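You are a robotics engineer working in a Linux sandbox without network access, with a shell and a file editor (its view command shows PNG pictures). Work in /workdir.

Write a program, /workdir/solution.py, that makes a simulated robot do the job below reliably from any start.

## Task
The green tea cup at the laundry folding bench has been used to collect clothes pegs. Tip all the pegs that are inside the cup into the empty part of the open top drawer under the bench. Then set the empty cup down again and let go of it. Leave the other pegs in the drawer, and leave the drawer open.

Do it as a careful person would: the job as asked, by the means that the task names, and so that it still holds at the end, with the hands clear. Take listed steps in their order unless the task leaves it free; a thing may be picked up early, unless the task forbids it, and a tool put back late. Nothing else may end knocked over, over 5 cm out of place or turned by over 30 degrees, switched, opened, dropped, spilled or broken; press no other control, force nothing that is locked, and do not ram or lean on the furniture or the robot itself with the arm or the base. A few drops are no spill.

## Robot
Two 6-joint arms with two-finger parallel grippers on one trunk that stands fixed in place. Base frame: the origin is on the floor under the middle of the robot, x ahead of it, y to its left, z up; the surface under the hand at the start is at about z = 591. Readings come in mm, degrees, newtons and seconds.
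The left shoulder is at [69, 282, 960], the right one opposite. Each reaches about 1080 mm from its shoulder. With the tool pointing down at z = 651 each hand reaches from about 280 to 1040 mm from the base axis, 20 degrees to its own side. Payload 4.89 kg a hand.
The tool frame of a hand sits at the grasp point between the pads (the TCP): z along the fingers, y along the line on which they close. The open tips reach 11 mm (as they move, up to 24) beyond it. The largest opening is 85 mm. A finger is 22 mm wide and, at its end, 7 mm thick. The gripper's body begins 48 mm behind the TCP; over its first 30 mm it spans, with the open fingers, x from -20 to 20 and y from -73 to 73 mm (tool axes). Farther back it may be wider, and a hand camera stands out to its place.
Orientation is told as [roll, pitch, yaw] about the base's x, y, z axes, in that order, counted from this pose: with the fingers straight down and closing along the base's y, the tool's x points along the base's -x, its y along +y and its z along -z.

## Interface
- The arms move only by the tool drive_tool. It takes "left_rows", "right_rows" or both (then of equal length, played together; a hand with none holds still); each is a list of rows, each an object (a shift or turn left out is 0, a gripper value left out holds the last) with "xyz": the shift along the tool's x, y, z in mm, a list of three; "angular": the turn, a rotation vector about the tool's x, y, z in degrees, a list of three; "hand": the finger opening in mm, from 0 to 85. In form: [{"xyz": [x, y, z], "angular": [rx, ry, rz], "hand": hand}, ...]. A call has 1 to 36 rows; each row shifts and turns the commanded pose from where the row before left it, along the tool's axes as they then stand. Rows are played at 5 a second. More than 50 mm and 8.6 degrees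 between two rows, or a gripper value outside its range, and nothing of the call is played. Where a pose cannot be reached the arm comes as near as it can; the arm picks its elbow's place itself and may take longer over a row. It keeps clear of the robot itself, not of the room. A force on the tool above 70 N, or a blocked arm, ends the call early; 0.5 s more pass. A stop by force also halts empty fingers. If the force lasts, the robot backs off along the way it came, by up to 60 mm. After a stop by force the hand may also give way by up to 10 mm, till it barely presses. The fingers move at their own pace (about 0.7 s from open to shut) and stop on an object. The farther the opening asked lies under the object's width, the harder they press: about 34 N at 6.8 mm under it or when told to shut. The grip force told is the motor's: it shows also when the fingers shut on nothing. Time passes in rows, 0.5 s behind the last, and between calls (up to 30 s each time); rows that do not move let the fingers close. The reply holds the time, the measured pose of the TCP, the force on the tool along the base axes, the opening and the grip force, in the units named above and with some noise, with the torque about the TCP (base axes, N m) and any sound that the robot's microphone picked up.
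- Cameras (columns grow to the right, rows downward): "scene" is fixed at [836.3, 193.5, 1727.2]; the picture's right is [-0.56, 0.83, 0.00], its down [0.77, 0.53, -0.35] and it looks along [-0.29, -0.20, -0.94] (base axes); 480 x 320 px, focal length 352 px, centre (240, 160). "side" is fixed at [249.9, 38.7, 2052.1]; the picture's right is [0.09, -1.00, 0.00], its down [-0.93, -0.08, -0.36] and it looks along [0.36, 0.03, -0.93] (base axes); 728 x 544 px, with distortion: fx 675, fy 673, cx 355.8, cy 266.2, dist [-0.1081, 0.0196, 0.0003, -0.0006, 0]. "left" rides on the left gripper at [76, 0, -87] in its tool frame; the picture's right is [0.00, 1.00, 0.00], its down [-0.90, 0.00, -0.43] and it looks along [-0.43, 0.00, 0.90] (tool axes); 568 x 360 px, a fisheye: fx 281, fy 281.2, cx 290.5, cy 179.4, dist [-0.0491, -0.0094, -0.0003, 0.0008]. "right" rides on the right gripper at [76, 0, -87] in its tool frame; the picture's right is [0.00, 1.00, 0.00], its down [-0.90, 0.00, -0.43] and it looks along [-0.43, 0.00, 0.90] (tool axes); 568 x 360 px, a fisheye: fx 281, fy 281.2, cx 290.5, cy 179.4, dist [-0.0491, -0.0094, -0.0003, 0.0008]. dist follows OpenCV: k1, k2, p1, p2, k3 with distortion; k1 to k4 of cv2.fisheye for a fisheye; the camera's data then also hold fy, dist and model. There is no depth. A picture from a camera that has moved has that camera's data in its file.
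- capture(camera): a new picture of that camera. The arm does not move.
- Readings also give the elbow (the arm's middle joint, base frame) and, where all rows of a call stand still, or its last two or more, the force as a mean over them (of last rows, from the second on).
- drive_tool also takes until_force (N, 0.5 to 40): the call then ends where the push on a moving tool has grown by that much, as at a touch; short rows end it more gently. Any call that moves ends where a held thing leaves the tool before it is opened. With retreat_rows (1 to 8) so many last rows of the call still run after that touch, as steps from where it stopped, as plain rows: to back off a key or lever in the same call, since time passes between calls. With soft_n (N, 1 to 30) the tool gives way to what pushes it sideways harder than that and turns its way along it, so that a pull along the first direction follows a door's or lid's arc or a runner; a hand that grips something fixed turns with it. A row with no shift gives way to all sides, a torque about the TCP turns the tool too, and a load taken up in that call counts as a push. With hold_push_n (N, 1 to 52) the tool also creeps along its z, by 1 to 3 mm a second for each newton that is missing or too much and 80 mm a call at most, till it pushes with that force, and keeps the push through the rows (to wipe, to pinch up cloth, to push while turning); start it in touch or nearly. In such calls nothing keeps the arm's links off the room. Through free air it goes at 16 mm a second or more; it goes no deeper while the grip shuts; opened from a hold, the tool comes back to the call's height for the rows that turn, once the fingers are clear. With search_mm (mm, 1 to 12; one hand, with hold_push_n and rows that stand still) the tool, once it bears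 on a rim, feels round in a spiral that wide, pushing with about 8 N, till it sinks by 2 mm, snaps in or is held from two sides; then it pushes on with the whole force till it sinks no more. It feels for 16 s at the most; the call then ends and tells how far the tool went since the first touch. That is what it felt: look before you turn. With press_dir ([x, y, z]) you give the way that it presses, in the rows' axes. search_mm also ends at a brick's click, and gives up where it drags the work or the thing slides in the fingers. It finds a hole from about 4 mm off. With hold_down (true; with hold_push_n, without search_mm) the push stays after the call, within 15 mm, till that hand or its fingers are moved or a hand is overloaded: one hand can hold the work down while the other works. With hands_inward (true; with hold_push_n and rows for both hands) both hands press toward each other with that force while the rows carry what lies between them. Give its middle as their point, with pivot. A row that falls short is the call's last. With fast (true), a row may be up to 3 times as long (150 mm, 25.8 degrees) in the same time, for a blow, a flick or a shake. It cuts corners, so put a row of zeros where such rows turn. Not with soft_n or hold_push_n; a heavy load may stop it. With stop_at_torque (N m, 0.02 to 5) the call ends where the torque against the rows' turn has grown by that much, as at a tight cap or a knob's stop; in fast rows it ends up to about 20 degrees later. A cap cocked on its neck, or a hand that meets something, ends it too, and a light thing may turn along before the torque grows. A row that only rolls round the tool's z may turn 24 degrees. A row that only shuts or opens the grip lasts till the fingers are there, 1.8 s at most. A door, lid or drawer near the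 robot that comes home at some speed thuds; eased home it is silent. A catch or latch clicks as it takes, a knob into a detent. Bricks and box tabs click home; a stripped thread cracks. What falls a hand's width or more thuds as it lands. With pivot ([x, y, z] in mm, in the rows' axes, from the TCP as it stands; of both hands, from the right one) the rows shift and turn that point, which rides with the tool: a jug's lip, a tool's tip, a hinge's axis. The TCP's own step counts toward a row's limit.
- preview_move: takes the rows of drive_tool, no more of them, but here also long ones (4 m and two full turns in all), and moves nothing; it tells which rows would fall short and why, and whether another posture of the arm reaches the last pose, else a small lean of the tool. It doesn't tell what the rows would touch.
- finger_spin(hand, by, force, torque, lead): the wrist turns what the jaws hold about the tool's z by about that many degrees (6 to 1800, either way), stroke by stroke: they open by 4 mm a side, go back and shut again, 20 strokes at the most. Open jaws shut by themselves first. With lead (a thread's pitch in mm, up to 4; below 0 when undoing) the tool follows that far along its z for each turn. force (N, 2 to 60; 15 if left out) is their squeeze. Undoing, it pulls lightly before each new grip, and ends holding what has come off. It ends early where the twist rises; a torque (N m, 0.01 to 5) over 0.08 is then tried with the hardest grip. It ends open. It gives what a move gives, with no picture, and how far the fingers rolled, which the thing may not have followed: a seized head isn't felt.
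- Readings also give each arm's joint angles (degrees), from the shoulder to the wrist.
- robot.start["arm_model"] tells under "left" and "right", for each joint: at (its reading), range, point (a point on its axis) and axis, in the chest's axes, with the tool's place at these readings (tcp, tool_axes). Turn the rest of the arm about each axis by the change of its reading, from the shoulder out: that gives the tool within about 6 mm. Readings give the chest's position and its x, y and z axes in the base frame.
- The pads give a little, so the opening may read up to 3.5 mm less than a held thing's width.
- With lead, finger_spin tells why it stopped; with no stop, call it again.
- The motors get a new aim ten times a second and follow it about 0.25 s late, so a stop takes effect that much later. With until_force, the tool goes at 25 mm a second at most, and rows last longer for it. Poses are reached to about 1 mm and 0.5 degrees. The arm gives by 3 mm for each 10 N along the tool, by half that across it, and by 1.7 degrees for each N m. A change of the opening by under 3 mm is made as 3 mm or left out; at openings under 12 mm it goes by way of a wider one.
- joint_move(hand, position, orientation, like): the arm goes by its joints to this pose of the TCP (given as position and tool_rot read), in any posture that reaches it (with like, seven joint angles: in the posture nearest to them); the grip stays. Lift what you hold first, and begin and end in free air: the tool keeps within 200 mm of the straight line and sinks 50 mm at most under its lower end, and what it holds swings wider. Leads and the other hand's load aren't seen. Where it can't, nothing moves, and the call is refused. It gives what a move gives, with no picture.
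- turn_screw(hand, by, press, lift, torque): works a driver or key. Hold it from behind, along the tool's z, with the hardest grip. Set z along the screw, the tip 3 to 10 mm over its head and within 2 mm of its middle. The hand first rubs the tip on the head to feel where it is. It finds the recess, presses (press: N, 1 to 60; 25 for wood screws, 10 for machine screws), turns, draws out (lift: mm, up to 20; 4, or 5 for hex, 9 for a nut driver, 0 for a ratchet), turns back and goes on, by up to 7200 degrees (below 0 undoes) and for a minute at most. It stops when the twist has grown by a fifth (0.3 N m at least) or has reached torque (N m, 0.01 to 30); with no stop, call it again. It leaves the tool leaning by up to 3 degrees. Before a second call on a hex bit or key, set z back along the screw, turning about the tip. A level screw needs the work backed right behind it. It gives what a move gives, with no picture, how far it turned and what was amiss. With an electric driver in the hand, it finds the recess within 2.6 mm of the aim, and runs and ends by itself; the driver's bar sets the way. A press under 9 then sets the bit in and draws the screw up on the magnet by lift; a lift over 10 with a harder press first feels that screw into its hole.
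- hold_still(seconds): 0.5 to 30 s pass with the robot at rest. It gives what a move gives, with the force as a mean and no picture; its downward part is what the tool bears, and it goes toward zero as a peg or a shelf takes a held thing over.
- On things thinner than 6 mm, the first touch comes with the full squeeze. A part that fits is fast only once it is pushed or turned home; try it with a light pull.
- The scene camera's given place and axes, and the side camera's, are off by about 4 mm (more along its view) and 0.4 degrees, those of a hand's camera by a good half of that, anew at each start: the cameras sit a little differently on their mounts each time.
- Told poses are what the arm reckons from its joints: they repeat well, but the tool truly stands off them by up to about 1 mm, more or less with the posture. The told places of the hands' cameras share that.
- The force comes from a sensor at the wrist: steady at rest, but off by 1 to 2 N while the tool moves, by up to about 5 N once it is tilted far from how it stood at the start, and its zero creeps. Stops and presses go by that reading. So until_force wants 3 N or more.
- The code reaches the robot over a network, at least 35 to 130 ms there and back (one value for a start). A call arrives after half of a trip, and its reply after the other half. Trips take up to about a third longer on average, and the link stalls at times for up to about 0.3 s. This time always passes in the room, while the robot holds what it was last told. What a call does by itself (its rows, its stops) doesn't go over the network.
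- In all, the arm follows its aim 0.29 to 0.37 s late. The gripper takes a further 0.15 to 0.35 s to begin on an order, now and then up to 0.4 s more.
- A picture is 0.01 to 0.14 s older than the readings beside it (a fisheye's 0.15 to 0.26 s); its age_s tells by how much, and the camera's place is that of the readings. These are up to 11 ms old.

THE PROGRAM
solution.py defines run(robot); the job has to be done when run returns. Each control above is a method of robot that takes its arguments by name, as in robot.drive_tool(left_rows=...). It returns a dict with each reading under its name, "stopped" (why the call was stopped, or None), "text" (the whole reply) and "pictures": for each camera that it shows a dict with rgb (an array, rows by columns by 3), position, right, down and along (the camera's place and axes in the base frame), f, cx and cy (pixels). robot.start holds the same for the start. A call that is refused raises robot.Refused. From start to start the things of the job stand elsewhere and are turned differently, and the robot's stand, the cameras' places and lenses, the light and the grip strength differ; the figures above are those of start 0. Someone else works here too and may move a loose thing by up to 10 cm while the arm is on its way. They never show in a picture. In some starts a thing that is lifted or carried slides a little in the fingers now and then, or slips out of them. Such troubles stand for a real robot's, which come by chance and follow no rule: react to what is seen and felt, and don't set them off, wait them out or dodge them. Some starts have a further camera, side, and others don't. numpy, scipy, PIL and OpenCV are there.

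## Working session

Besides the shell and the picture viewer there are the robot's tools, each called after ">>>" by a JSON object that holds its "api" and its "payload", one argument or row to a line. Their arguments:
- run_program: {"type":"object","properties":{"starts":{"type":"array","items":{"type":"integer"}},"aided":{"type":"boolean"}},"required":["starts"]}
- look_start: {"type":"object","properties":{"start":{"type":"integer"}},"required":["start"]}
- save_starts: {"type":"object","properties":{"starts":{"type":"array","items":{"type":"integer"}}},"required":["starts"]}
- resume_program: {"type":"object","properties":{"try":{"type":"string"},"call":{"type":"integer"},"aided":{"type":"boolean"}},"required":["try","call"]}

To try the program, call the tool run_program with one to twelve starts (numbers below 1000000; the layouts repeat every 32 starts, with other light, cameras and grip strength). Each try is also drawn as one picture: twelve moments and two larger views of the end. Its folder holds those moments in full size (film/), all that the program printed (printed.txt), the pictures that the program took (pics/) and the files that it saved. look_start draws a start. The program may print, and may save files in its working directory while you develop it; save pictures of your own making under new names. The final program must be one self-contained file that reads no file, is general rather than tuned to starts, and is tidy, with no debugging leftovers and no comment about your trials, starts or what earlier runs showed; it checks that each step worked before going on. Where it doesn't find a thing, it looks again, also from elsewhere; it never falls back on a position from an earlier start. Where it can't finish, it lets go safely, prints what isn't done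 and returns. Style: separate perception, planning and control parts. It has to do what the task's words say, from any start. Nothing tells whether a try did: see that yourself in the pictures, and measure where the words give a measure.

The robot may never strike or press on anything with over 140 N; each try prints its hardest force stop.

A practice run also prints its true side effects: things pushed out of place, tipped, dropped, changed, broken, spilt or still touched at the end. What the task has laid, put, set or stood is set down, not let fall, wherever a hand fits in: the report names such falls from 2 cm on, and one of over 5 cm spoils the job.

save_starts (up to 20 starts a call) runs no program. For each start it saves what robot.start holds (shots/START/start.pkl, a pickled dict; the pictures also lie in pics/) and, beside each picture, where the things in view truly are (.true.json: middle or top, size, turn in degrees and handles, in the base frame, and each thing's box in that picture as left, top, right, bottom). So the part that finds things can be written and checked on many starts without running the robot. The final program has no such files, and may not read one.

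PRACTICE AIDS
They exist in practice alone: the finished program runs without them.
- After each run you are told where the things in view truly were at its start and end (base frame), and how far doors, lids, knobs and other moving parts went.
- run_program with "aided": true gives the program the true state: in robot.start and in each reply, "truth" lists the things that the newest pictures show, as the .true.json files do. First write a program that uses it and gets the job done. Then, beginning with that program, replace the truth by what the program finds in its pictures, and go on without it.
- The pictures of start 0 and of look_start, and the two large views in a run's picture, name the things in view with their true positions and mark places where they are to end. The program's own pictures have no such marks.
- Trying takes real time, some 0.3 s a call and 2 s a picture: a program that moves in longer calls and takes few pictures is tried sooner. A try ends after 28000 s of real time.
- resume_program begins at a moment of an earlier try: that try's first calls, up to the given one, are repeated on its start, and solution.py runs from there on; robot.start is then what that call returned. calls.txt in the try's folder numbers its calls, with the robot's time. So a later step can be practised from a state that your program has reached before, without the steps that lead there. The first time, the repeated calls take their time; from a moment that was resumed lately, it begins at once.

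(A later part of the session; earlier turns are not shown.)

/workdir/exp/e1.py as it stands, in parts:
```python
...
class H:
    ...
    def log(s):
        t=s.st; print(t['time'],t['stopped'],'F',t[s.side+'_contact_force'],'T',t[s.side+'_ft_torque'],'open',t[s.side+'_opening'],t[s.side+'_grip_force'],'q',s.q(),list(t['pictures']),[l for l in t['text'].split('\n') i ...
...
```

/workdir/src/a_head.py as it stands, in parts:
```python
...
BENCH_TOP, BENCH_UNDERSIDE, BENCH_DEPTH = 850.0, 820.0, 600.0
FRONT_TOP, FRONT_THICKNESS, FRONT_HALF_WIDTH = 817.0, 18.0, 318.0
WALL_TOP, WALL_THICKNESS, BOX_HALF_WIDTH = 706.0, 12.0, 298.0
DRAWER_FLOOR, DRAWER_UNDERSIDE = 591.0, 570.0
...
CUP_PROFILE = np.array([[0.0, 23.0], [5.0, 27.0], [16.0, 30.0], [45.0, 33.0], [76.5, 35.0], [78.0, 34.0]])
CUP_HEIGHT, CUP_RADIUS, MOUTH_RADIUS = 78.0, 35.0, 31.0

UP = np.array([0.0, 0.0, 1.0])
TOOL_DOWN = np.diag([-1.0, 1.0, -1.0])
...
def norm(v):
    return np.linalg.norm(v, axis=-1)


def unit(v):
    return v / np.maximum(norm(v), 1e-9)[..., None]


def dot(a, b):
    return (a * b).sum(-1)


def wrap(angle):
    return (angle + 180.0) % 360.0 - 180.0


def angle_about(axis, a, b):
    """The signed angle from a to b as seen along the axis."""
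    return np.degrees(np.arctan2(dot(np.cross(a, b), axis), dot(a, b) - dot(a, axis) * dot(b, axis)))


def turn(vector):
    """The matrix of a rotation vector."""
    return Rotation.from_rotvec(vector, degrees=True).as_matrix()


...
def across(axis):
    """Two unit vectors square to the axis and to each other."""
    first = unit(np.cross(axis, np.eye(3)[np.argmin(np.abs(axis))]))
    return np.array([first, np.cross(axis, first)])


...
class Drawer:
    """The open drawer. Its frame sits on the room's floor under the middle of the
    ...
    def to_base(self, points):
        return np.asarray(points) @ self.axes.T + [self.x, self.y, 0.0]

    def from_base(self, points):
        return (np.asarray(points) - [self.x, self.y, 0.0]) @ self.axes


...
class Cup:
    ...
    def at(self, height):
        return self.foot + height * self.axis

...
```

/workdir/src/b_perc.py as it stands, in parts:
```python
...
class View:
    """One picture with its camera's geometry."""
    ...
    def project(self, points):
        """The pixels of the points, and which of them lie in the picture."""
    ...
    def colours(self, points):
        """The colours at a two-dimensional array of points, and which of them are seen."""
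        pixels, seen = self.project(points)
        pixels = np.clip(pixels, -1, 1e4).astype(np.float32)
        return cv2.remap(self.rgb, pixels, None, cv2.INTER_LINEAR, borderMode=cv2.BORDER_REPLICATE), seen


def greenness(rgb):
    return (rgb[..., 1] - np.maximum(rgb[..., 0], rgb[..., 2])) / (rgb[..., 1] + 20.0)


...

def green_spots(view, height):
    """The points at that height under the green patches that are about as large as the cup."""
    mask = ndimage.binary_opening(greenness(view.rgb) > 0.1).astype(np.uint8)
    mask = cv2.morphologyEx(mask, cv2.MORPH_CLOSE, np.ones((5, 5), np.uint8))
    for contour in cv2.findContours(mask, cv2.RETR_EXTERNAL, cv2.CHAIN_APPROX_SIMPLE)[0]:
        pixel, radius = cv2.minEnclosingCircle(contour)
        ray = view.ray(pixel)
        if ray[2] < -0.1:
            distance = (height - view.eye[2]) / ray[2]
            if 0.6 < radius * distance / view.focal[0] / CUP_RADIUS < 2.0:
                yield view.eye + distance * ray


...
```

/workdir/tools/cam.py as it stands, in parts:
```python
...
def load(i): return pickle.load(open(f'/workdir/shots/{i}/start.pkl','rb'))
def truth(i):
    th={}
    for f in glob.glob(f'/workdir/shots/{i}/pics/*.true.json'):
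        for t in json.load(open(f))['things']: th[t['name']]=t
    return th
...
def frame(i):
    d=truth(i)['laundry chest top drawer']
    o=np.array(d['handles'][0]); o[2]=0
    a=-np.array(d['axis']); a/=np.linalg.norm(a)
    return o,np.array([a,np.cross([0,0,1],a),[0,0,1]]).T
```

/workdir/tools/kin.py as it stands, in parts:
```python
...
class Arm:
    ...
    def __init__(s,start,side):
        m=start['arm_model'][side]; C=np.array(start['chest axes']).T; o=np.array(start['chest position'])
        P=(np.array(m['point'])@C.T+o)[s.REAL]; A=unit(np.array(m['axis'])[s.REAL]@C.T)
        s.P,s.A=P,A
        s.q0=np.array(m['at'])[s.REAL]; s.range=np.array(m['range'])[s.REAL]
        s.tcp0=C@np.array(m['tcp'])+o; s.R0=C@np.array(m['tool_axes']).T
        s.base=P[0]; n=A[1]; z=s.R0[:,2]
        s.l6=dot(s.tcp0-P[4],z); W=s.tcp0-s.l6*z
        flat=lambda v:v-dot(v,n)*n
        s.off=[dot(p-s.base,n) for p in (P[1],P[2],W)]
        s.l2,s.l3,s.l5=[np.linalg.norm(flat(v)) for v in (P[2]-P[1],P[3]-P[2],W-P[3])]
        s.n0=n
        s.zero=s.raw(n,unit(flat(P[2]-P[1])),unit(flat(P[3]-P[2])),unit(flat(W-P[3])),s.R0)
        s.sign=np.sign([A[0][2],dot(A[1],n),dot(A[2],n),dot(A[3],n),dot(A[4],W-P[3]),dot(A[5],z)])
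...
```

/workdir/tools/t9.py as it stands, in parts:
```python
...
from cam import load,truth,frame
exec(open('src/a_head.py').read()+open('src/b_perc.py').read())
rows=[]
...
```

View /workdir/v/a.png

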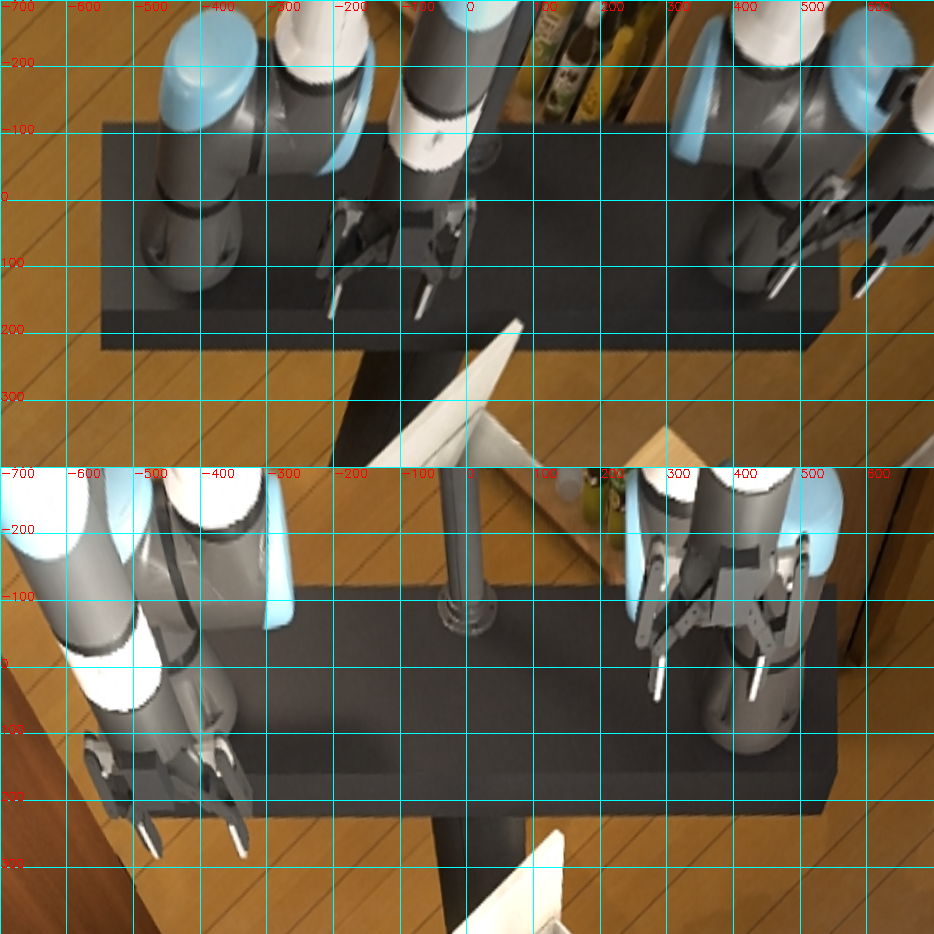

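```bash
cd /workdir; python3 - <<'E'
s=open('src/b_perc.py').read()
a=s.index('def green_spots')
s=s[:a]+'''def green_patches(view):
    """The convex outlines of the green patches in a picture."""
    mask = ndimage.binary_opening(greenness(view.rgb) > 0.08).astype(np.uint8)
    for bridge in (3, 7, 13):
        joined = cv2.morphologyEx(mask, cv2.MORPH_CLOSE, np.ones((bridge, bridge), np.uint8))
        for contour in cv2.findContours(joined, cv2.RETR_EXTERNAL, cv2.CHAIN_APPROX_SIMPLE)[0]:
            if cv2.contourArea(contour) > 80:
                yield cv2.convexHull(contour).astype(np.float32)


def middle_of(polygon):
    moments = cv2.moments(polygon)
    return np.array([moments["m10"], moments["m01"]]) / moments["m00"]


def match_patch(view, patch, height, axis=UP):
    """The cup with its middle at that height that would make this patch, and how well
    the two overlap (0 to 1)."""
    aim = middle_of(patch)
    for _ in range(3):
        ray = view.ray(aim)
        if ray[2] > -0.1:
            return None, 0.0
        cup = Cup(view.eye + ray * (height - view.eye[2]) / ray[2] - 0.5 * CUP_HEIGHT * axis, axis)
        shape = cv2.convexHull(view.project(cup.rings(CUP_PROFILE))[0].astype(np.float32))
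        aim = aim + middle_of(patch) - middle_of(shape)
    shared = cv2.intersectConvexConvex(patch, shape)[0]
    return cup, shared / (cv2.contourArea(patch) + cv2.contourArea(shape) - shared)


def search_cup(views, drawer):
    """Roughly where the cup stands on the bench, by the best of the views, or None."""
    best = (0.6, None)
    for view in views:
        for patch in green_patches(view):
            cup, overlap = match_patch(view, patch, BENCH_TOP + 15.0 + 0.5 * CUP_HEIGHT)
            if overlap > best[0] and 0.0 < drawer.from_base(cup.foot)[0] - drawer.gap < BENCH_DEPTH:
                best = (overlap, cup)
    return best[1]


def floor_marks(view, drawer, hand_pose):
    """Where small things lie on the drawer's floor, as points in the drawer's frame,
    and the stretch along the drawer that the view shows."""
    inner = BOX_HALF_WIDTH - WALL_THICKNESS - 14.0
    xs, ys = np.arange(42.0, drawer.gap + 20.0, 2.0), np.arange(-inner, inner, 2.0)
    grid = np.dstack([*np.meshgrid(xs, ys, indexing="ij"), np.full((len(xs), len(ys)), DRAWER_FLOOR + 6.0)])
    points = drawer.to_base(grid)
    rgb, seen = view.colours(points)
    eye = drawer.from_base(view.eye)
    for height, low, high in ((FRONT_TOP, FRONT_THICKNESS + 8.0, np.inf), (BENCH_TOP, -np.inf, drawer.gap - 8.0),
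                              (BENCH_UNDERSIDE, -np.inf, drawer.gap - 8.0)):
        x = grid[..., 0] + (eye[0] - grid[..., 0]) * (height - DRAWER_FLOOR) / (eye[2] - DRAWER_FLOOR)
        seen &= (low < x) & (x < high)
    sight = unit(points - view.eye)
    for ball, radius in zip(hand_pose[0] + FINGER_BALLS[:, :3] @ hand_pose[1].T, FINGER_BALLS[:, 3]):
        seen &= norm(np.cross(sight, ball - view.eye)) > radius + 3.0
    level = np.log(rgb + 20.0)
    ground = np.dstack([ndimage.median_filter(layer, 17) for layer in np.moveaxis(level, -1, 0)])
    marked = (norm(level - ground) > 0.3) & seen
    labels, count = ndimage.label(marked)
    marked &= np.bincount(labels.ravel())[labels] >= 20
    shown = ys[seen.mean(0) > 0.5]
    return grid[marked][:, :2], ((shown.min(), shown.max()) if len(shown) else (0.0, 0.0))


def empty_stretch(marks, shown):
    """The longest stretch along the drawer in which nothing lies."""
    stops = np.sort(np.concatenate([shown, np.clip(marks[:, 1], *shown)]))
    k = np.diff(stops).argmax()
    return stops[k], stops[k + 1]


def mouth_picture(view, cup):
    """What is seen through the cup's mouth, at two pixels to the mm, and the mouth's mask."""
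    ticks = np.arange(-MOUTH_RADIUS, MOUTH_RADIUS, 0.5)
    grid = np.dstack(np.meshgrid(ticks, ticks))
    rgb, seen = view.colours(cup.at(CUP_HEIGHT) + grid @ across(cup.axis))
    return rgb, seen & (norm(grid) < MOUTH_RADIUS - 3.0)


'''
open('src/b_perc.py','w').write(s)
s=open('src/a_head.py').read()
s=s.replace('''UP = np.array''','''# The hand and the wrist as balls (x, y, z, radius) in the tool's frame.
FINGER_BALLS = np.array(
    [[0, side * y, z, radius] for side in (-1, 1)
     for y, z, radius in ((44, 6, 13), (44, -12, 13), (50, -34, 22), (50, -58, 23), (48, -78, 23))]
    + [[0, 0, -74, 27]], float)
HAND_BALLS = np.concatenate(
    [FINGER_BALLS, [[85, 0, -102, 24], [55, 0, -115, 12]],
     [[-40, y, z, 15] for y in (-10, 10) for z in (-92, -115)],
     [[0, 0, z, 41] for z in (-110, -140, -170, -200, -235, -262)]])

UP = np.array''',1)
open('src/a_head.py','w').write(s)
E
cat > src/c_plan.py <<'E'
# ---------------------------------------------------------------- planning
# A station is [x, y, z, heading, dip]: the TCP, the compass direction of the fingers and
# their angle below level. The jaws close level, and the camera is on top at small dips.
# The cup is gripped at a dip called the pitch, so that its tilt is dip minus pitch.

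GRIP_HEIGHT = 47.0  # above the cup's foot
LIFT = 35.0
LOOK_BACK, NEAR_BACK = 115.0, 70.0  # behind the grip, along the fingers
LEAST_CLEARANCE, AMPLE_CLEARANCE = 10.0, 24.0


def poses_of(stations):
    stations = np.asarray(stations, float)
    angles = np.stack([stations[..., 3], stations[..., 4] + 90.0, np.full(stations.shape[:-1], 180.0)], -1)
    axes = Rotation.from_euler("ZYZ", angles.reshape(-1, 3), degrees=True).as_matrix()
    return stations[..., :3], axes.reshape(stations.shape[:-1] + (3, 3))


def moved(station, back=0.0, up=0.0):
    """The station drawn back along the fingers, and raised."""
    position, axes = poses_of(station)
    return np.r_[position - back * axes[:, 2] + up * UP, station[3:]]


def between(stations, step=25.0, swing=4.0):
    """The stations that follow the first one, with evenly spaced ones between them."""
    path = []
    for first, last in zip(stations, stations[1:]):
        change = np.r_[last[:3] - first[:3], wrap(last[3] - first[3]), last[4] - first[4]]
        count = int(max(norm(change[:3]) / step, norm(change[3:]) / swing)) + 1
        path += [first + change * k / count for k in range(1, count + 1)]
    return np.array(path)


class Arm:
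    """One arm's kinematics, in the posture that it starts in: elbow up, wrist unflipped."""

    JOINTS = [0, 1, 3, 4, 5, 6]

    def __init__(self, start, side):
        model = start["arm_model"][side]
        chest_axes, self.chest = np.array(start["chest axes"]), np.array(start["chest position"])
        self.points = np.array(model["point"])[self.JOINTS] @ chest_axes + self.chest
        self.spins = unit(np.array(model["axis"])[self.JOINTS] @ chest_axes)
        self.home = np.array(model["at"])[self.JOINTS]
        self.limits = np.array(model["range"])[self.JOINTS]
        self.home_pose = (np.array(model["tcp"]) @ chest_axes + self.chest, (np.array(model["tool_axes"]) @ chest_axes).T)

        self.base, self.normal = self.points[0], self.spins[1]
        tcp, axes = self.home_pose
        self.hand_length = dot(tcp - self.points[4], axes[:, 2])
        chain = np.array([*self.points[1:4], tcp - self.hand_length * axes[:, 2]])
        self.offsets = (chain - self.base) @ self.normal
        links = np.diff(chain - self.offsets[:, None] * self.normal, axis=0)
        self.lengths = norm(links)
        self.flip = np.sign(dot(np.cross(axes[:, 2], self.normal), links[2]))
        self.senses = np.sign(dot(self.spins, np.array([UP, *[self.normal] * 3, links[2], axes[:, 2]])))
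        self.zero = self.bends(self.normal, *unit(links), axes)

    def bends(self, normal, upper, fore, wrist, axes):
        fingers = axes[..., 2]
        return np.stack([angle_about(UP, self.normal, normal), angle_about(normal, UP, upper),
                         angle_about(normal, upper, fore), angle_about(normal, fore, wrist),
                         angle_about(wrist, normal, fingers), angle_about(fingers, wrist, axes[..., 0])], -1)

    def pose_at(self, joints):
        position, axes = self.home_pose
        for point, spin, change in list(zip(self.points, self.spins, joints - self.home))[::-1]:
            rotation = turn(spin * change)
            position, axes = point + rotation @ (position - point), rotation @ axes
        return position, axes

    def solve(self, position, axes):
        """For tool poses: the joint angles, whether they can be used, and the corners of
        the arm from the wrist's middle to the shoulder."""
        upper_length, fore_length, wrist_length = self.lengths
        middle = position - self.hand_length * axes[..., 2]
        x, y, _ = np.moveaxis(middle - self.base, -1, 0)
        ahead = np.sqrt(np.maximum(x * x + y * y - self.offsets[3] ** 2, 1.0))
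        bearing = np.arctan2(y, x) - np.arctan2(self.offsets[3], ahead)
        normal = np.stack([-np.sin(bearing), np.cos(bearing), np.zeros_like(bearing)], -1)
        sideways = np.cross(axes[..., 2], normal)
        wrist = self.flip * unit(sideways)
        span = middle - wrist_length * wrist - self.base - self.offsets[3] * normal
        cosine = (dot(span, span) + upper_length ** 2 - fore_length ** 2) / (2 * upper_length * norm(span))
        cosine = np.clip(cosine, -1.0, 1.0)[..., None]
        upper = cosine * unit(span) + np.sqrt(1.0 - cosine ** 2) * np.cross(unit(span), normal)
        fore = unit(span - upper_length * upper)
        joints = self.home + self.senses * (self.bends(normal, upper, fore, wrist, axes) - self.zero)
        joints = self.limits.mean(1) + wrap(joints - self.limits.mean(1))
        spare = np.minimum(joints - self.limits[:, 0], self.limits[:, 1] - joints) - [4, 4, 8, 4, 4, 2]
        usable = (spare.min(-1) > 0) & (norm(sideways) > 0.3) & (ahead > 100.0)
        elbow = self.base + upper_length * upper
        corners = [middle, middle - wrist_length * wrist, self.base + span + self.offsets[1] * normal,
                   elbow + self.offsets[1] * normal, elbow + self.offsets[0] * normal,
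                   self.base + self.offsets[0] * normal]
        return joints, usable, corners

    @staticmethod
    def balls(position, axes, corners):
        """Balls (x, y, z, radius) that cover the hand with the wrist, and the rest of the arm."""
        def along(first, last, count, radius, beyond=0.0):
            centres = np.linspace(first, last + beyond * unit(last - first), count, axis=-2)
            return np.concatenate([centres, np.full(centres.shape[:-1] + (1,), radius)], -1)

        centres = position[..., None, :] + HAND_BALLS[:, :3] @ np.swapaxes(axes, -1, -2)
        hand = np.concatenate([centres, np.broadcast_to(HAND_BALLS[:, 3:], centres.shape[:-1] + (1,))], -1)
        middle, wrist, fore, elbow, upper, shoulder = corners
        return (np.concatenate([hand, along(middle, wrist, 4, 43.0, 22.0), along(wrist, fore, 5, 43.0, 22.0)], -2),
                np.concatenate([along(fore, elbow, 10, 45.0), along(elbow, upper, 3, 62.0),
                                along(upper, shoulder, 8, 58.0)], -2))


def box_gaps(points, boxes):
    """How far each point is from the nearest of the boxes, each given as two corners."""
    points = points[..., None, :]
    return norm(np.maximum(np.maximum(boxes[:, 0] - points, points - boxes[:, 1]), 0.0)).min(-1)


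def ball_gaps(first, second):
    """The least gap between two sets of balls."""
    first, second = first[..., :, None, :], second[..., None, :, :]
    return (norm(first[..., :3] - second[..., :3]) - first[..., 3] - second[..., 3]).min((-1, -2))


@dataclass
class Route:
    pitch: float
    grip: np.ndarray  # the station at which the cup is taken
    carry: list  # stations from the lifted cup to above the drawer
    tip: list  # stations from above the drawer down to the floor, and on as the cup tilts
    clearance: float


class Planner:
    """Finds moves of one arm that keep clear of the furniture, the robot and its other arm."""

    def __init__(self, arm, other_arm, drawer, cup):
        self.arm, self.drawer = arm, drawer
        gap, half, far = drawer.gap, BOX_HALF_WIDTH, 2000.0
        self.furniture = np.array([
            [[gap, -far, 0], [gap + BENCH_DEPTH, far, BENCH_TOP + 3]],
            [[gap + 40, -far, 0], [gap + BENCH_DEPTH, far, BENCH_TOP + 8]],
            [[gap + BENCH_DEPTH - 60, -far, 0], [far, far, far]],
            [[0, -FRONT_HALF_WIDTH, 0], [FRONT_THICKNESS, FRONT_HALF_WIDTH, FRONT_TOP]],
            [[-35, -70, 0], [FRONT_THICKNESS + WALL_THICKNESS, 70, WALL_TOP + 15]],
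            [[0, -half, 0], [FRONT_THICKNESS + WALL_THICKNESS, half, WALL_TOP]],
            [[0, -half, 0], [gap, WALL_THICKNESS - half, WALL_TOP]],
            [[0, half - WALL_THICKNESS, 0], [gap, half, WALL_TOP]],
            [[0, -half, 0], [gap, half, DRAWER_FLOOR]]])
        # Whatever the cup stands on may spread out around it.
        y = drawer.from_base(cup.foot)[1]
        self.support = np.array([[[gap + 40, y - 500, 0], [gap + BENCH_DEPTH, y + 120, cup.foot[2]]]])
        self.trunk = arm.chest + np.array([[[-120, -555, -260], [165, 555, -160]], [[-115, -30, -160], [-55, 30, 700]]])
        self.fixed = np.concatenate([*Arm.balls(*other_arm.home_pose, other_arm.solve(*other_arm.home_pose)[2]),
                                     [[*(a.base + z * UP), 70.0] for a in (arm, other_arm) for z in (-110, -40, 20)]])

    def assess(self, position, axes, pitch=None):
        """The clearance at each pose, far below zero where the arm can't take it, and the
        joint angles. With a pitch the hand holds the cup."""
        joints, usable, corners = self.arm.solve(position, axes)
        clearance = np.full(usable.shape, -1e3)
        position, axes = position[usable], axes[usable]
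        hand, arm = Arm.balls(position, axes, [corner[usable] for corner in corners])
        balls = np.concatenate([hand, arm], -2)
        local = self.drawer.from_base(balls[..., :3])
        gaps = [(box_gaps(local, np.concatenate([self.furniture, self.support])) - balls[..., 3]).min(-1),
                (box_gaps(balls[..., :3], self.trunk) - balls[..., 3]).min(-1),
                ball_gaps(balls[:, :-8], self.fixed) - 15.0,
                ball_gaps(hand[:, :len(HAND_BALLS)], arm)]
        if pitch is not None:
            rings = cup_in_hand(pitch).rings(CUP_PROFILE[[0, 3, 4]], 12)
            local = self.drawer.from_base(position[:, None] + rings @ np.swapaxes(axes, -1, -2))
            gaps.append(box_gaps(local, np.concatenate([self.furniture, self.support])).min(-1))
        clearance[usable] = np.min(gaps, 0)
        return clearance, joints

    def path_clearance(self, stations, pitch=None):
        clearance, joints = self.assess(*poses_of(np.vstack([stations[0], between(stations)])), pitch)
        return clearance.min() if np.abs(np.diff(joints, axis=0)).max() < 20.0 else -1e3

    def transit(self, joints, station, cup=None):
        """Poses that take the empty hand from these joint angles to the station, by as low
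        an arc as is clear, also of the cup; None if there is none."""
        goal, usable, _ = self.arm.solve(*poses_of(station))
        if not usable:
            return None
        count = int(np.abs(goal - joints).max() / 4.0) + 3
        shares = np.linspace(0.0, 1.0, count + 1)[1:]
        positions, axes = map(np.array, zip(*[self.arm.pose_at(joints + (goal - joints) * s) for s in shares]))
        for arc in (0.0, 40.0, 80.0, 140.0):
            raised = positions + arc * np.sin(np.pi * shares)[:, None] * UP
            clearance, _ = self.assess(raised, axes)
            if cup is not None:
                balls = np.concatenate(Arm.balls(raised, axes, self.arm.solve(raised, axes)[2]), -2)
                clearance = np.minimum(clearance, ball_gaps(balls, np.array([[*cup.at(45.0), 50.0]])))
            if clearance.min() >= min(AMPLE_CLEARANCE, clearance[0] - 2.0, clearance[-1] - 2.0) > 0.0:
                return list(zip(raised, axes))
        return None

    def lookouts(self):
        """Stations from which the hand's camera sees the whole drawer, the easiest first."""
        stations = np.array([[*self.drawer.to_base([0.55 * self.drawer.gap, side * 165.0, BENCH_TOP + 200.0]),
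                              self.drawer.yaw + side * 90.0 + skew, 90.0] for skew in (0, 20, -20) for side in (-1, 1)])
        clearance, _ = self.assess(*poses_of(stations))
        return stations[clearance > AMPLE_CLEARANCE]

    def grips(self, cup, pitch):
        """The stations at which the cup can be taken, each with its clearance."""
        grips = np.array([[*cup.at(GRIP_HEIGHT), heading, pitch] for heading in np.arange(-180.0, 180.0, 3.0)])
        ways = np.array([[grip, moved(grip, up=LIFT), moved(grip, NEAR_BACK), moved(grip, LOOK_BACK, 25.0)]
                         for grip in grips])
        clearance, joints = self.assess(*poses_of(ways))
        # Joints near their stops count as a tight place.
        spare = np.minimum(joints - self.arm.limits[:, 0], self.arm.limits[:, 1] - joints).min((1, 2))
        clearance = np.minimum(clearance.min(1), 8.0 + 2.0 * spare)
        good = (clearance > LEAST_CLEARANCE) & (np.ptp(joints, axis=1).max(1) < 40.0)
        return list(zip(grips[good], clearance[good]))

    def tipping(self, lip, heading, pitch, steps):
        """The stations at which the cup is tilted with its lip raised from this point,
        for steps of (tilt, rise)."""
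        ahead = turn(heading * UP)[:, 0]
        stations = []
        for tilt, rise in steps:
            sine, cosine = np.sin(np.radians(tilt)), np.cos(np.radians(tilt))
            to_lip = (CUP_HEIGHT - GRIP_HEIGHT) * (sine * ahead + cosine * UP) + CUP_RADIUS * (cosine * ahead - sine * UP)
            stations.append(np.r_[lip + rise * UP - to_lip, heading, tilt + pitch])
        return stations

    def tips(self, stretch, pitch):
        """Ways to tip the cup so that the pegs land well inside the empty stretch, the best
        for each heading, with their clearance and a cost for height and for missing the middle."""
        middle, slide = np.mean(stretch), 55.0
        found = []
        for side, skew in itertools.product((-1, 1), (0, -10, 10, -20, 20)):
            heading = self.drawer.yaw + 90.0 * side + skew
            ways, costs = [], []
            for share, short, height in itertools.product((0.5, 0.58, 0.66), (0.0, 25.0), (38.0, 55.0, 80.0, 120.0)):
                lip = self.drawer.to_base([share * self.drawer.gap, middle - side * (slide + short), DRAWER_FLOOR + height])
                ways.append(self.tipping(lip, heading, pitch, [(62, BENCH_TOP + 110.0 - lip[2]), (70, 110), (80, 10),
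                                                               (98, 0), (114, 0), (122, 20), (130, 65)]))
                costs.append(0.3 * height + 0.1 * short + 0.1 * abs(skew))
            clearance = self.assess(*poses_of(ways), pitch)[0].min(1)
            k = np.argmax(np.minimum(clearance, AMPLE_CLEARANCE) - costs - 1e3 * (clearance < LEAST_CLEARANCE))
            clearance = self.path_clearance(ways[k], pitch)
            if clearance > LEAST_CLEARANCE:
                found.append((ways[k], clearance, costs[k]))
        return found

    def carry(self, grip, above, pitch):
        """The clearest of a few ways from the lifted cup to above the drawer."""
        lifted = moved(grip, up=LIFT)
        ways = []
        for share, rise, tilt in itertools.product((0.3, 0.6), (10.0, 50.0), (10.0, 30.0)):
            via = lifted + share * np.r_[above[:3] - lifted[:3], wrap(above[3] - lifted[3]), 0.0]
            via[2], via[4] = lifted[2] + rise, pitch + tilt
            ways.append([lifted, via, above])
        clearances = [self.path_clearance(way, pitch) for way in ways]
        k = np.argmax(np.minimum(clearances, AMPLE_CLEARANCE))
        return ways[k], clearances[k]

    def route(self, cup, stretch):
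        """The best way to take the cup, carry it and tip it, or None."""
        options = []
        for pitch in (20.0, 25.0, 31.0, 38.0):
            grips = self.grips(cup, pitch)
            for tip, tip_clearance, cost in self.tips(stretch, pitch) if grips else []:
                roll = self.arm.solve(*poses_of(tip[0]))[0][5]
                for grip, grip_clearance in grips:
                    swing = abs(self.arm.solve(*poses_of(grip))[0][5] - roll)
                    merit = min(grip_clearance, AMPLE_CLEARANCE) + min(tip_clearance, AMPLE_CLEARANCE) - cost
                    merit -= 0.05 * swing + 0.05 * abs(wrap(grip[3] - tip[0][3]))
                    if swing < 150.0:
                        options.append((merit, pitch, grip, tip, min(grip_clearance, tip_clearance)))
        options.sort(key=lambda option: -option[0])
        for _, pitch, grip, tip, clearance in options[:10] + options[10::max(1, len(options) // 60)]:
            carry, carry_clearance = self.carry(grip, tip[0], pitch)
            if carry_clearance > max(LEAST_CLEARANCE, clearance - 6.0):
                return Route(pitch, grip, carry, tip, min(clearance, carry_clearance))
        return None


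def cup_in_hand(pitch):
    """The cup in the tool's frame, when it is gripped as planned."""
    axis = np.array([np.cos(np.radians(pitch)), 0.0, -np.sin(np.radians(pitch))])
    return Cup(-GRIP_HEIGHT * axis, axis)


E
cat > tools/t11.py <<'E'
import sys,time; sys.path.insert(0,'tools')
from cam import load,truth,frame
exec(open('src/a_head.py').read()+open('src/b_perc.py').read()+open('src/c_plan.py').read())
np.set_printoptions(precision=0,suppress=True,linewidth=200)
for i in map(int,sys.argv[1:]):
    s=load(i); o,B=frame(i); p=o+28*B[:,0]; d=Drawer(p[0],p[1],np.degrees(np.arctan2(B[1,0],B[0,0])),274.)
    cup=Cup(np.array(truth(i)['tea cup']['centre'])-39*UP,UP)
    V=[View(p) for c,p in s['pictures'].items() if c!='side']; c=search_cup(V,d)
    arm=Arm(s,'right'); P=Planner(arm,Arm(s,'left'),d,cup); t=time.time(); r=P.route(cup,(-272,5)); t=time.time()-t
    if r is None: print(i,'NONE',t); continue
    lk=P.lookouts(); t1=P.transit(arm.home,lk[0],cup); t2=P.transit(arm.solve(*poses_of(lk[0]))[0],moved(r.grip,LOOK_BACK,25),cup)
    print(i,None if c is None else c.foot-cup.foot,'pitch',r.pitch,'gh',r.grip[3]-d.yaw,'ph',r.tip[0][3]-d.yaw,'low',d.from_base(r.tip[4][:3]),'clear',round(r.clearance),arm.solve(*poses_of(r.grip))[0],len(lk),t1 is not None,t2 is not None,round(t,1))
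E
export OMP_NUM_THREADS=1; (python3 tools/t11.py $(seq 0 19) > v/1.txt &  python3 tools/t11.py $(seq 20 39) > v/2.txt; wait); cat v/1.txt v/2.txt
```

```text
0 [ 8.  0. -7.] pitch 38.0 gh -87.0 ph -80.0 low [156. -65. 674.] clear 24 [  27.   71.   29.  124.  138. -121.] 6 True True 2.1
1 [19.  4. -7.] pitch 31.0 gh -81.0 ph -80.0 low [135. -65. 674.] clear 26 [  23.   82.   14.  136.  137. -139.] 6 True True 2.0
2 [ 2. -5. -7.] pitch 38.0 gh -87.0 ph -80.0 low [156. -65. 674.] clear 24 [  23.   73.   27.  128.  136. -127.] 6 True True 1.8
3 [-14.   2.  -7.] pitch 38.0 gh -87.0 ph -80.0 low [156. -65. 674.] clear 24 [  27.   66.   39.  130.  137. -122.] 6 True True 2.0
4 [-12.  -0.  -7.] pitch 31.0 gh -78.0 ph -80.0 low [135. -65. 674.] clear 27 [  24.   82.   14.  139.  136. -142.] 6 True True 1.7
5 [-5.  8. -7.] pitch 38.0 gh -87.0 ph -80.0 low [156. -65. 674.] clear 24 [  25.   67.   38.  131.  137. -124.] 6 True True 2.1
6 [11. -2. -7.] pitch 38.0 gh -87.0 ph -80.0 low [156. -65. 674.] clear 24 [ -16.   36.   99.  157.  138. -119.] 3 True True 2.0
7 [13.  4. -7.] pitch 38.0 gh -87.0 ph -80.0 low [156. -65. 674.] clear 24 [  21.   57.   59.  146.  135. -130.] 3 True True 1.9
8 [-5.  9. -7.] pitch 38.0 gh -87.0 ph -80.0 low [156. -65. 674.] clear 24 [  27.   69.   33.  127.  138. -122.] 6 True True 1.8
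9 [-3. -0. -7.] pitch 31.0 gh -57.0 ph -80.0 low [135. -65. 674.] clear 25 [  21.   82.   16.  153.  118. -161.] 3 True True 1.6
10 [ 5. -3. -7.] pitch 38.0 gh -87.0 ph -80.0 low [156. -65. 674.] clear 24 [  26.   62.   47.  135.  137. -123.] 3 True True 1.9
11 [ 4. -8. -7.] pitch 31.0 gh -81.0 ph -80.0 low [135. -65. 674.] clear 25 [  28.   81.   15.  133.  140. -134.] 3 True True 1.8
12 [14.  4. -7.] pitch 38.0 gh -87.0 ph -80.0 low [156. -65. 674.] clear 24 [  23.   63.   46.  138.  135. -128.] 6 True True 1.9
13 [-11.  -1.  -7.] pitch 31.0 gh -69.0 ph -80.0 low [135. -65. 674.] clear 26 [  22.   82.   15.  146.  128. -152.] 3 True True 1.7
14 [15. -7. -7.] pitch 31.0 gh -54.0 ph -80.0 low [135. -65. 674.] clear 26 [  20.   82.   16.  154.  115. -164.] 6 True True 1.6
15 [ 6. -8. -7.] pitch 31.0 gh -75.0 ph -80.0 low [135. -65. 674.] clear 26 [  25.   82.   15.  140.  135. -143.] 6 True True 1.8
16 [18. -2. -7.] pitch 38.0 gh -87.0 ph -80.0 low [156. -65. 674.] clear 24 [  24.   72.   29.  128.  136. -125.] 3 True True 1.8
17 [ -2. -10.  -7.] pitch 38.0 gh -87.0 ph -80.0 low [156. -65. 674.] clear 24 [ -16.   25.  118.  165.  138. -119.] 3 True True 2.0
18 [-3.  1. -7.] pitch 38.0 gh -87.0 ph -80.0 low [156. -65. 674.] clear 24 [  27.   70.   32.  127.  137. -122.] 6 True True 1.8
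19 [10.  3. -7.] pitch 38.0 gh -87.0 ph -80.0 low [156. -65. 674.] clear 24 [  24.   74.   24.  126.  136. -126.] 3 True True 1.8
20 [-2.  1. -7.] pitch 31.0 gh -60.0 ph -80.0 low [135. -65. 674.] clear 25 [  23.   83.   15.  150.  122. -158.] 3 True True 1.8
21 [ 3.  6. -7.] pitch 38.0 gh -87.0 ph -80.0 low [156. -65. 674.] clear 24 [  26.   61.   49.  137.  137. -124.] 3 True True 2.1
22 [20. -4. -7.] pitch 38.0 gh -84.0 ph -80.0 low [156. -65. 674.] clear 24 [  24.   77.   18.  126.  135. -129.] 6 True True 1.8
23 [ 2. -2. -7.] pitch 38.0 gh -69.0 ph -80.0 low [156. -65. 674.] clear 24 [  20.   53.   70.  166.  123. -149.] 3 True True 1.9
24 [-0. 14. -7.] pitch 38.0 gh -78.0 ph -80.0 low [156. -65. 674.] clear 24 [  23.   78.   17.  131.  131. -137.] 3 True True 1.8
25 [ 2. -4. -7.] pitch 20.0 gh -57.0 ph -90.0 low [181. -39. 674.] clear 20 [ -23.   37.  135.  238.  121. -167.] 6 True True 1.5
26 [-1.  2. -7.] pitch 38.0 gh -78.0 ph -80.0 low [156. -65. 674.] clear 24 [  22.   78.   17.  131.  130. -138.] 6 True True 1.8
27 [13.  5. -7.] pitch 38.0 gh -84.0 ph -80.0 low [156. -65. 674.] clear 24 [  22.   79.   15.  126.  134. -132.] 3 True True 1.8
28 [-5.  8. -7.] pitch 31.0 gh 6.0 ph 70.0 low [ 132. -202.  691.] clear 10 [ 13.  82.  16. 151.  58. 158.] 6 True True 1.6
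29 [-1. -0. -7.] pitch 31.0 gh -69.0 ph -80.0 low [135. -65. 674.] clear 25 [  22.   82.   15.  146.  128. -152.] 3 True True 1.7
30 [18.  5. -7.] pitch 38.0 gh -84.0 ph -80.0 low [156. -65. 674.] clear 24 [  22.   77.   18.  127.  134. -132.] 3 True True 1.8
31 [ 5.  5. -7.] pitch 38.0 gh -87.0 ph -80.0 low [156. -65. 674.] clear 24 [  24.   67.   39.  133.  136. -126.] 6 True True 1.9
32 [ 3.  4. -7.] pitch 38.0 gh -87.0 ph -80.0 low [156. -65. 674.] clear 24 [  27.   71.   29.  124.  138. -121.] 3 True True 1.9
33 [-4.  2. -7.] pitch 31.0 gh -81.0 ph -80.0 low [135. -65. 674.] clear 27 [  23.   82.   14.  136.  137. -139.] 6 True True 1.8
34 [10.  4. -7.] pitch 38.0 gh -87.0 ph -80.0 low [156. -65. 674.] clear 24 [  23.   73.   27.  128.  136. -127.] 3 True True 1.9
35 [ 5.  3. -7.] pitch 38.0 gh -75.0 ph -80.0 low [156. -65. 674.] clear 24 [  26.   62.   50.  148.  131. -138.] 3 True True 1.8
36 [-5. -3. -7.] pitch 31.0 gh -78.0 ph -80.0 low [135. -65. 674.] clear 26 [  24.   82.   14.  139.  136. -142.] 6 True True 1.8
37 [-0.  3. -7.] pitch 38.0 gh -87.0 ph -80.0 low [156. -65. 674.] clear 24 [  25.   67.   38.  131.  137. -124.] 6 True True 1.8
38 [12.  1. -7.] pitch 38.0 gh -87.0 ph -80.0 low [156. -65. 674.] clear 24 [ -16.   36.   99.  157.  138. -119.] 3 True True 1.9
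39 [ 7. -1. -7.] pitch 38.0 gh -78.0 ph -80.0 low [156. -65. 674.] clear 24 [  20.   55.   65.  158.  129. -141.] 3 True True 1.9
```

```bash
cd /workdir; python3 - <<'E'
s=open('src/c_plan.py').read()
s=s.replace('''GRIP_HEIGHT = 47.0  # above the cup's foot
''','''GRIP_HEIGHT = 48.0  # above the cup's foot
GRIP_SHORT = 5.0  # the TCP stays short of the cup's axis, so that the palm clears the rim
''')
s=s.replace('''        grips = np.array([[*cup.at(GRIP_HEIGHT), heading, pitch] for heading in np.arange(-180.0, 180.0, 3.0)])
''','''        grips = np.array([grip_on(cup, heading, pitch) for heading in np.arange(-180.0, 180.0, 2.0)])
''')
s=s.replace('''        spare = np.minimum(joints - self.arm.limits[:, 0], self.arm.limits[:, 1] - joints).min((1, 2))
        clearance = np.minimum(clearance.min(1), 8.0 + 2.0 * spare)
''','''        spare = np.minimum(joints - self.arm.limits[:, 0], self.arm.limits[:, 1] - joints) * [2, 2, 0.5, 2, 2, 1.2]
        clearance = np.minimum(clearance.min(1), 12.0 + spare.min((1, 2)))
''')
s=s.replace('''            stations.append(np.r_[lip + rise * UP - to_lip, heading, tilt + pitch])''','''            stations.append(moved(np.r_[lip + rise * UP - to_lip, heading, tilt + pitch], GRIP_SHORT))''')
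s=s.replace('''    return Cup(-GRIP_HEIGHT * axis, axis)
''','''    return Cup(np.array([0.0, 0.0, GRIP_SHORT]) - GRIP_HEIGHT * axis, axis)


def grip_on(cup, heading, pitch):
    return moved(np.r_[cup.at(GRIP_HEIGHT), heading, pitch], GRIP_SHORT)
''')
s=s.replace("(20.0, 25.0, 31.0, 38.0)","(20.0, 24.0, 28.0, 32.0)")
s=s.replace("(38.0, 55.0, 80.0, 120.0)","(38.0, 55.0, 80.0, 120.0, 190.0)")
s=s.replace('''                roll = self.arm.solve(*poses_of(tip[0]))[0][5]
                for grip, grip_clearance in grips:
                    swing = abs(self.arm.solve(*poses_of(grip))[0][5] - roll)
''','''                roll = self.arm.solve(*poses_of(tip[0]))[0][5]
                for grip, grip_clearance, grip_roll in grips:
                    swing = abs(grip_roll - roll)
''')
s=s.replace("list(zip(grips[good], clearance[good]))","list(zip(grips[good], clearance[good], joints[good, 0, 5]))").replace("each with its clearance.","each with its clearance and wrist roll.")
open('src/c_plan.py','w').write(s)
E
cat > tools/t12.py <<'E'
import sys,time; sys.path.insert(0,'tools')
from cam import load,truth,frame
exec(open('src/a_head.py').read()+open('src/b_perc.py').read()+open('src/c_plan.py').read())
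for i in map(int,sys.argv[1:]):
    s=load(i); o,B=frame(i); p=o+28*B[:,0]; d=Drawer(p[0],p[1],np.degrees(np.arctan2(B[1,0],B[0,0])),274.)
    print('start',i,'robot',(B.T@-o).round())
    for x in (600,550,510,450,385):
        line=f'x={x}: '
        for y in (-220,-310,-370,-440):
            cup=Cup(o+B@[x,y,872 if y<-280 else 850],UP); txt='--'
            for a,b in(('right','left'),('left','right')):
                r=Planner(Arm(s,a),Arm(s,b),d,cup).route(cup,(-272,5))
                if r is not None:
                    txt=f"{a[0]} p{r.pitch:.0f} g{r.grip[3]-d.yaw:.0f} t{r.tip[0][3]-d.yaw:.0f} z{r.tip[4][2]:.0f} c{r.clearance:.0f}"; break
            line+=txt.ljust(30)
        print(line,flush=True)
E
export OMP_NUM_THREADS=1; (python3 tools/t12.py 28 0 25 9 > v/1.txt &  python3 tools/t12.py 14 1 6 > v/2.txt; wait); cat v/1.txt v/2.txt
```

```text
start 28 robot [-248.  360.    0.]
x=600: l p20 g-115 t-110 z677 c21    --                            --                            --                            
x=550: l p20 g-117 t-110 z677 c21    l p20 g-111 t-110 z677 c14    --                            --                            
x=510: r p32 g-43 t-80 z676 c24      r p28 g-41 t-80 z676 c17      --                            --                            
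x=450: r p32 g-69 t-80 z676 c25      r p32 g-63 t-80 z676 c24      r p32 g-57 t-80 z676 c24      r p32 g-51 t-80 z676 c19      
x=385: r p32 g-81 t-80 z676 c26      r p32 g-87 t-80 z676 c26      r p32 g-83 t-80 z676 c25      r p32 g-75 t-80 z676 c24      
start 0 robot [-198.  361.    0.]
x=600: l p20 g-117 t-110 z677 c21    l p20 g-109 t-110 z677 c11    --                            --                            
x=550: r p32 g-47 t-80 z676 c24      r p28 g-45 t-80 z676 c20      r p28 g-9 t70 z693 c10        --                            
x=510: r p32 g-59 t-80 z676 c26      r p32 g-59 t-80 z676 c24      r p32 g-51 t-80 z676 c24      r p32 g-45 t-80 z676 c16      
x=450: r p32 g-67 t-80 z676 c25      r p32 g-83 t-80 z676 c24      r p32 g-77 t-80 z676 c25      r p32 g-69 t-80 z676 c24      
x=385: r p28 g-77 t-80 z676 c25      r p32 g-91 t-80 z676 c27      r p32 g-93 t-80 z676 c27      r p24 g-87 t-90 z677 c24      
start 25 robot [-148.  310.    0.]
x=600: r p32 g-78 t-80 z828 c26      r p28 g-96 t-90 z828 c23      r p32 g-88 t-80 z828 c29      r p28 g-106 t-90 z828 c24     
x=550: r p32 g-78 t-80 z828 c26      r p32 g-84 t-80 z828 c29      r p32 g-90 t-80 z828 c29      r p32 g-96 t-80 z828 c28      
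x=510: r p32 g-78 t-80 z828 c26      r p32 g-86 t-80 z828 c28      r p32 g-90 t-80 z828 c29      r p28 g-88 t-90 z828 c24      
x=450: r p32 g-78 t-80 z828 c26      r p32 g-86 t-80 z828 c29      r p32 g-92 t-80 z828 c29      r p28 g-88 t-90 z828 c25      
x=385: r p32 g-76 t-80 z828 c26      r p32 g-88 t-80 z828 c28      r p32 g-94 t-80 z828 c28      r p28 g-90 t-90 z828 c25      
start 9 robot [-247.  410.    0.]
x=600: --                            --                            --                            --                            
x=550: --                            --                            --                            --                            
x=510: r p32 g-43 t-80 z676 c21      --                            --                            --                            
x=450: r p32 g-67 t-80 z676 c24      r p32 g-57 t-80 z676 c25      r p28 g-53 t-80 z676 c22      --                            
x=385: r p32 g-85 t-80 z676 c26      r p28 g-85 t-90 z676 c24      r p32 g-77 t-80 z676 c25      r p32 g-67 t-80 z676 c24      
start 14 robot [-198.  410.    0.]
x=600: --                            --                            --                            --                            
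x=550: r p32 g-45 t-80 z676 c23      r p28 g-5 t70 z718 c12        --                            --                            
x=510: r p32 g-63 t-80 z676 c24      r p32 g-53 t-80 z676 c24      r p32 g-49 t-80 z676 c20      --                            
x=450: r p32 g-83 t-80 z676 c26      r p32 g-79 t-80 z676 c24      r p32 g-71 t-80 z676 c25      r p28 g-61 t-80 z676 c24      
x=385: r p32 g-85 t-80 z676 c26      r p28 g-87 t-90 z676 c24      r p28 g-91 t-90 z676 c24      r p28 g-87 t-90 z676 c24      
start 1 robot [-148.  410.    0.]
x=600: r p32 g-45 t-80 z676 c23      r p32 g-9 t70 z718 c11        --                            --                            
x=550: r p32 g-67 t-80 z676 c24      r p32 g-57 t-80 z676 c25      r p28 g-53 t-80 z676 c22      --                            
x=510: r p32 g-83 t-80 z676 c24      r p32 g-75 t-80 z676 c24      r p32 g-67 t-80 z676 c25      r p32 g-57 t-80 z676 c23      
x=450: r p32 g-83 t-80 z676 c26      r p28 g-87 t-90 z676 c24      r p28 g-89 t-90 z676 c25      r p32 g-81 t-80 z676 c24      
x=385: r p28 g-81 t-90 z676 c25      r p28 g-87 t-90 z676 c25      r p28 g-91 t-90 z676 c25      r p28 g-95 t-90 z676 c25      
start 6 robot [-198.  310.    0.]
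x=600: r p32 g-80 t-80 z676 c26      r p32 g-86 t-80 z676 c29      r p32 g-90 t-80 z676 c29      r p32 g-94 t-80 z676 c29      
x=550: r p32 g-80 t-80 z676 c26      r p32 g-86 t-80 z676 c29      r p32 g-90 t-80 z676 c29      r p32 g-96 t-80 z676 c29      
x=510: r p32 g-80 t-80 z676 c26      r p32 g-86 t-80 z676 c29      r p32 g-92 t-80 z676 c29      r p32 g-96 t-80 z676 c29      
x=450: r p32 g-80 t-80 z676 c26      r p32 g-88 t-80 z676 c29      r p32 g-92 t-80 z676 c29      r p32 g-98 t-80 z676 c29      
x=385: r p32 g-80 t-80 z676 c26      r p32 g-90 t-80 z676 c29      r p32 g-94 t-80 z676 c29      r p32 g-102 t-80 z676 c29     
```

```bash
cd /workdir; cat > tools/t13.py <<'E'
import sys,time; sys.path.insert(0,'tools')
from cam import load,truth,frame
src=open('src/c_plan.py').read().replace("        clearance[usable] = np.min(gaps, 0)","        clearance[usable] = np.min(gaps, 0); self.gaps=np.array(gaps); self.hb=(hand,arm)")
exec(open('src/a_head.py').read()+open('src/b_perc.py').read()+src)
np.set_printoptions(precision=0,suppress=True,linewidth=200)
i=25
s=load(i); o,B=frame(i); p=o+28*B[:,0]; d=Drawer(p[0],p[1],np.degrees(np.arctan2(B[1,0],B[0,0])),274.)
cup=Cup(np.array(truth(i)['tea cup']['centre'])-39*UP,UP)
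P=Planner(Arm(s,'right'),Arm(s,'left'),d,cup)
for pitch in (20,24,28,32):
    print(pitch,[(round(w[0][3]),round(w[4][2]),round(c)) for w,c,_ in P.tips((-272,5),pitch)])
for pitch,h,sh in((24,-90,.58),(28,-80,.58),(28,-100,.66)):
    lip=d.to_base([sh*274,-78,629]); w=P.tipping(lip,h,pitch,[(62, BENCH_TOP + 110.0 - lip[2]), (70, 110), (80, 10),(98, 0), (114, 0), (122, 20), (130, 65)])
    c,q=P.assess(*poses_of(w),pitch); print(c); print(q); print(P.gaps)
E
python3 tools/t13.py
```

```text
20 [(-100, 829, 17), (-70, 829, 37), (70, 829, 25)]
24 [(-90, 829, 38), (-100, 829, 18), (-70, 829, 30), (70, 829, 22)]
28 [(-90, 828, 39), (-100, 828, 18), (-80, 828, 38), (-70, 828, 37), (80, 828, 16), (70, 828, 19)]
32 [(-100, 828, 18), (-80, 828, 33), (-70, 828, 31), (90, 828, 18), (80, 828, 12), (70, 828, 17)]
[   75. -1000. -1000. -1000.    39.    42.    42.]
[[  -9.  -31.  136.  105.   94.  -99.]
 [ -17.    4.  159.  161.   86. -107.]
 [ -28.   39.  160.  192.   78. -118.]
 [ -43.   38.  157.  172.   67. -138.]
 [ -53.   39.  151.  148.   63. -153.]
 [ -56.   37.  147.  133.   62. -159.]
 [ -58.   31.  144.  114.   62. -165.]]
[[113.  42.  42.  42.]
 [102.  64.  80.  97.]
 [133.  73.  99. 121.]
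 [ 75.  70.  70.  69.]
 [132.  39.  59.  80.]]
[   76. -1000. -1000.    38.    36.    34.    31.]
[[ -13.  -34.  137.  103.   90. -113.]
 [ -21.    2.  159.  157.   83. -121.]
 [ -30.   36.  159.  183.   76. -131.]
 [ -42.   36.  153.  159.   69. -148.]
 [ -49.   39.  144.  136.   66. -160.]
 [ -51.   38.  140.  122.   65. -165.]
 [ -53.   34.  136.  105.   65. -169.]]
[[108.  41.  36.  34.  31.]
 [102.  77.  80. 100. 102.]
 [124.  61. 116. 142. 144.]
 [ 76.  71.  70.  70.  70.]
 [142.  38.  39.  59.  77.]]
[   76.    15. -1000. -1000.    25.    27.    28.]
[[ -12.  -27.  134.  107.   90.  -92.]
 [ -19.    7.  156.  161.   82.  -99.]
 [ -29.   39.  157.  190.   73. -110.]
 [ -45.   41.  156.  174.   61. -131.]
 [ -55.   42.  151.  151.   56. -149.]
 [ -59.   40.  148.  135.   55. -156.]
 [ -62.   34.  145.  116.   55. -163.]]
[[110.  15.  25.  27.  28.]
 [102. 102.  51.  66. 101.]
 [157.  41.  70.  92. 116.]
 [ 76.  75.  68.  68.  68.]
 [108.  53.  39.  59.  60.]]
```

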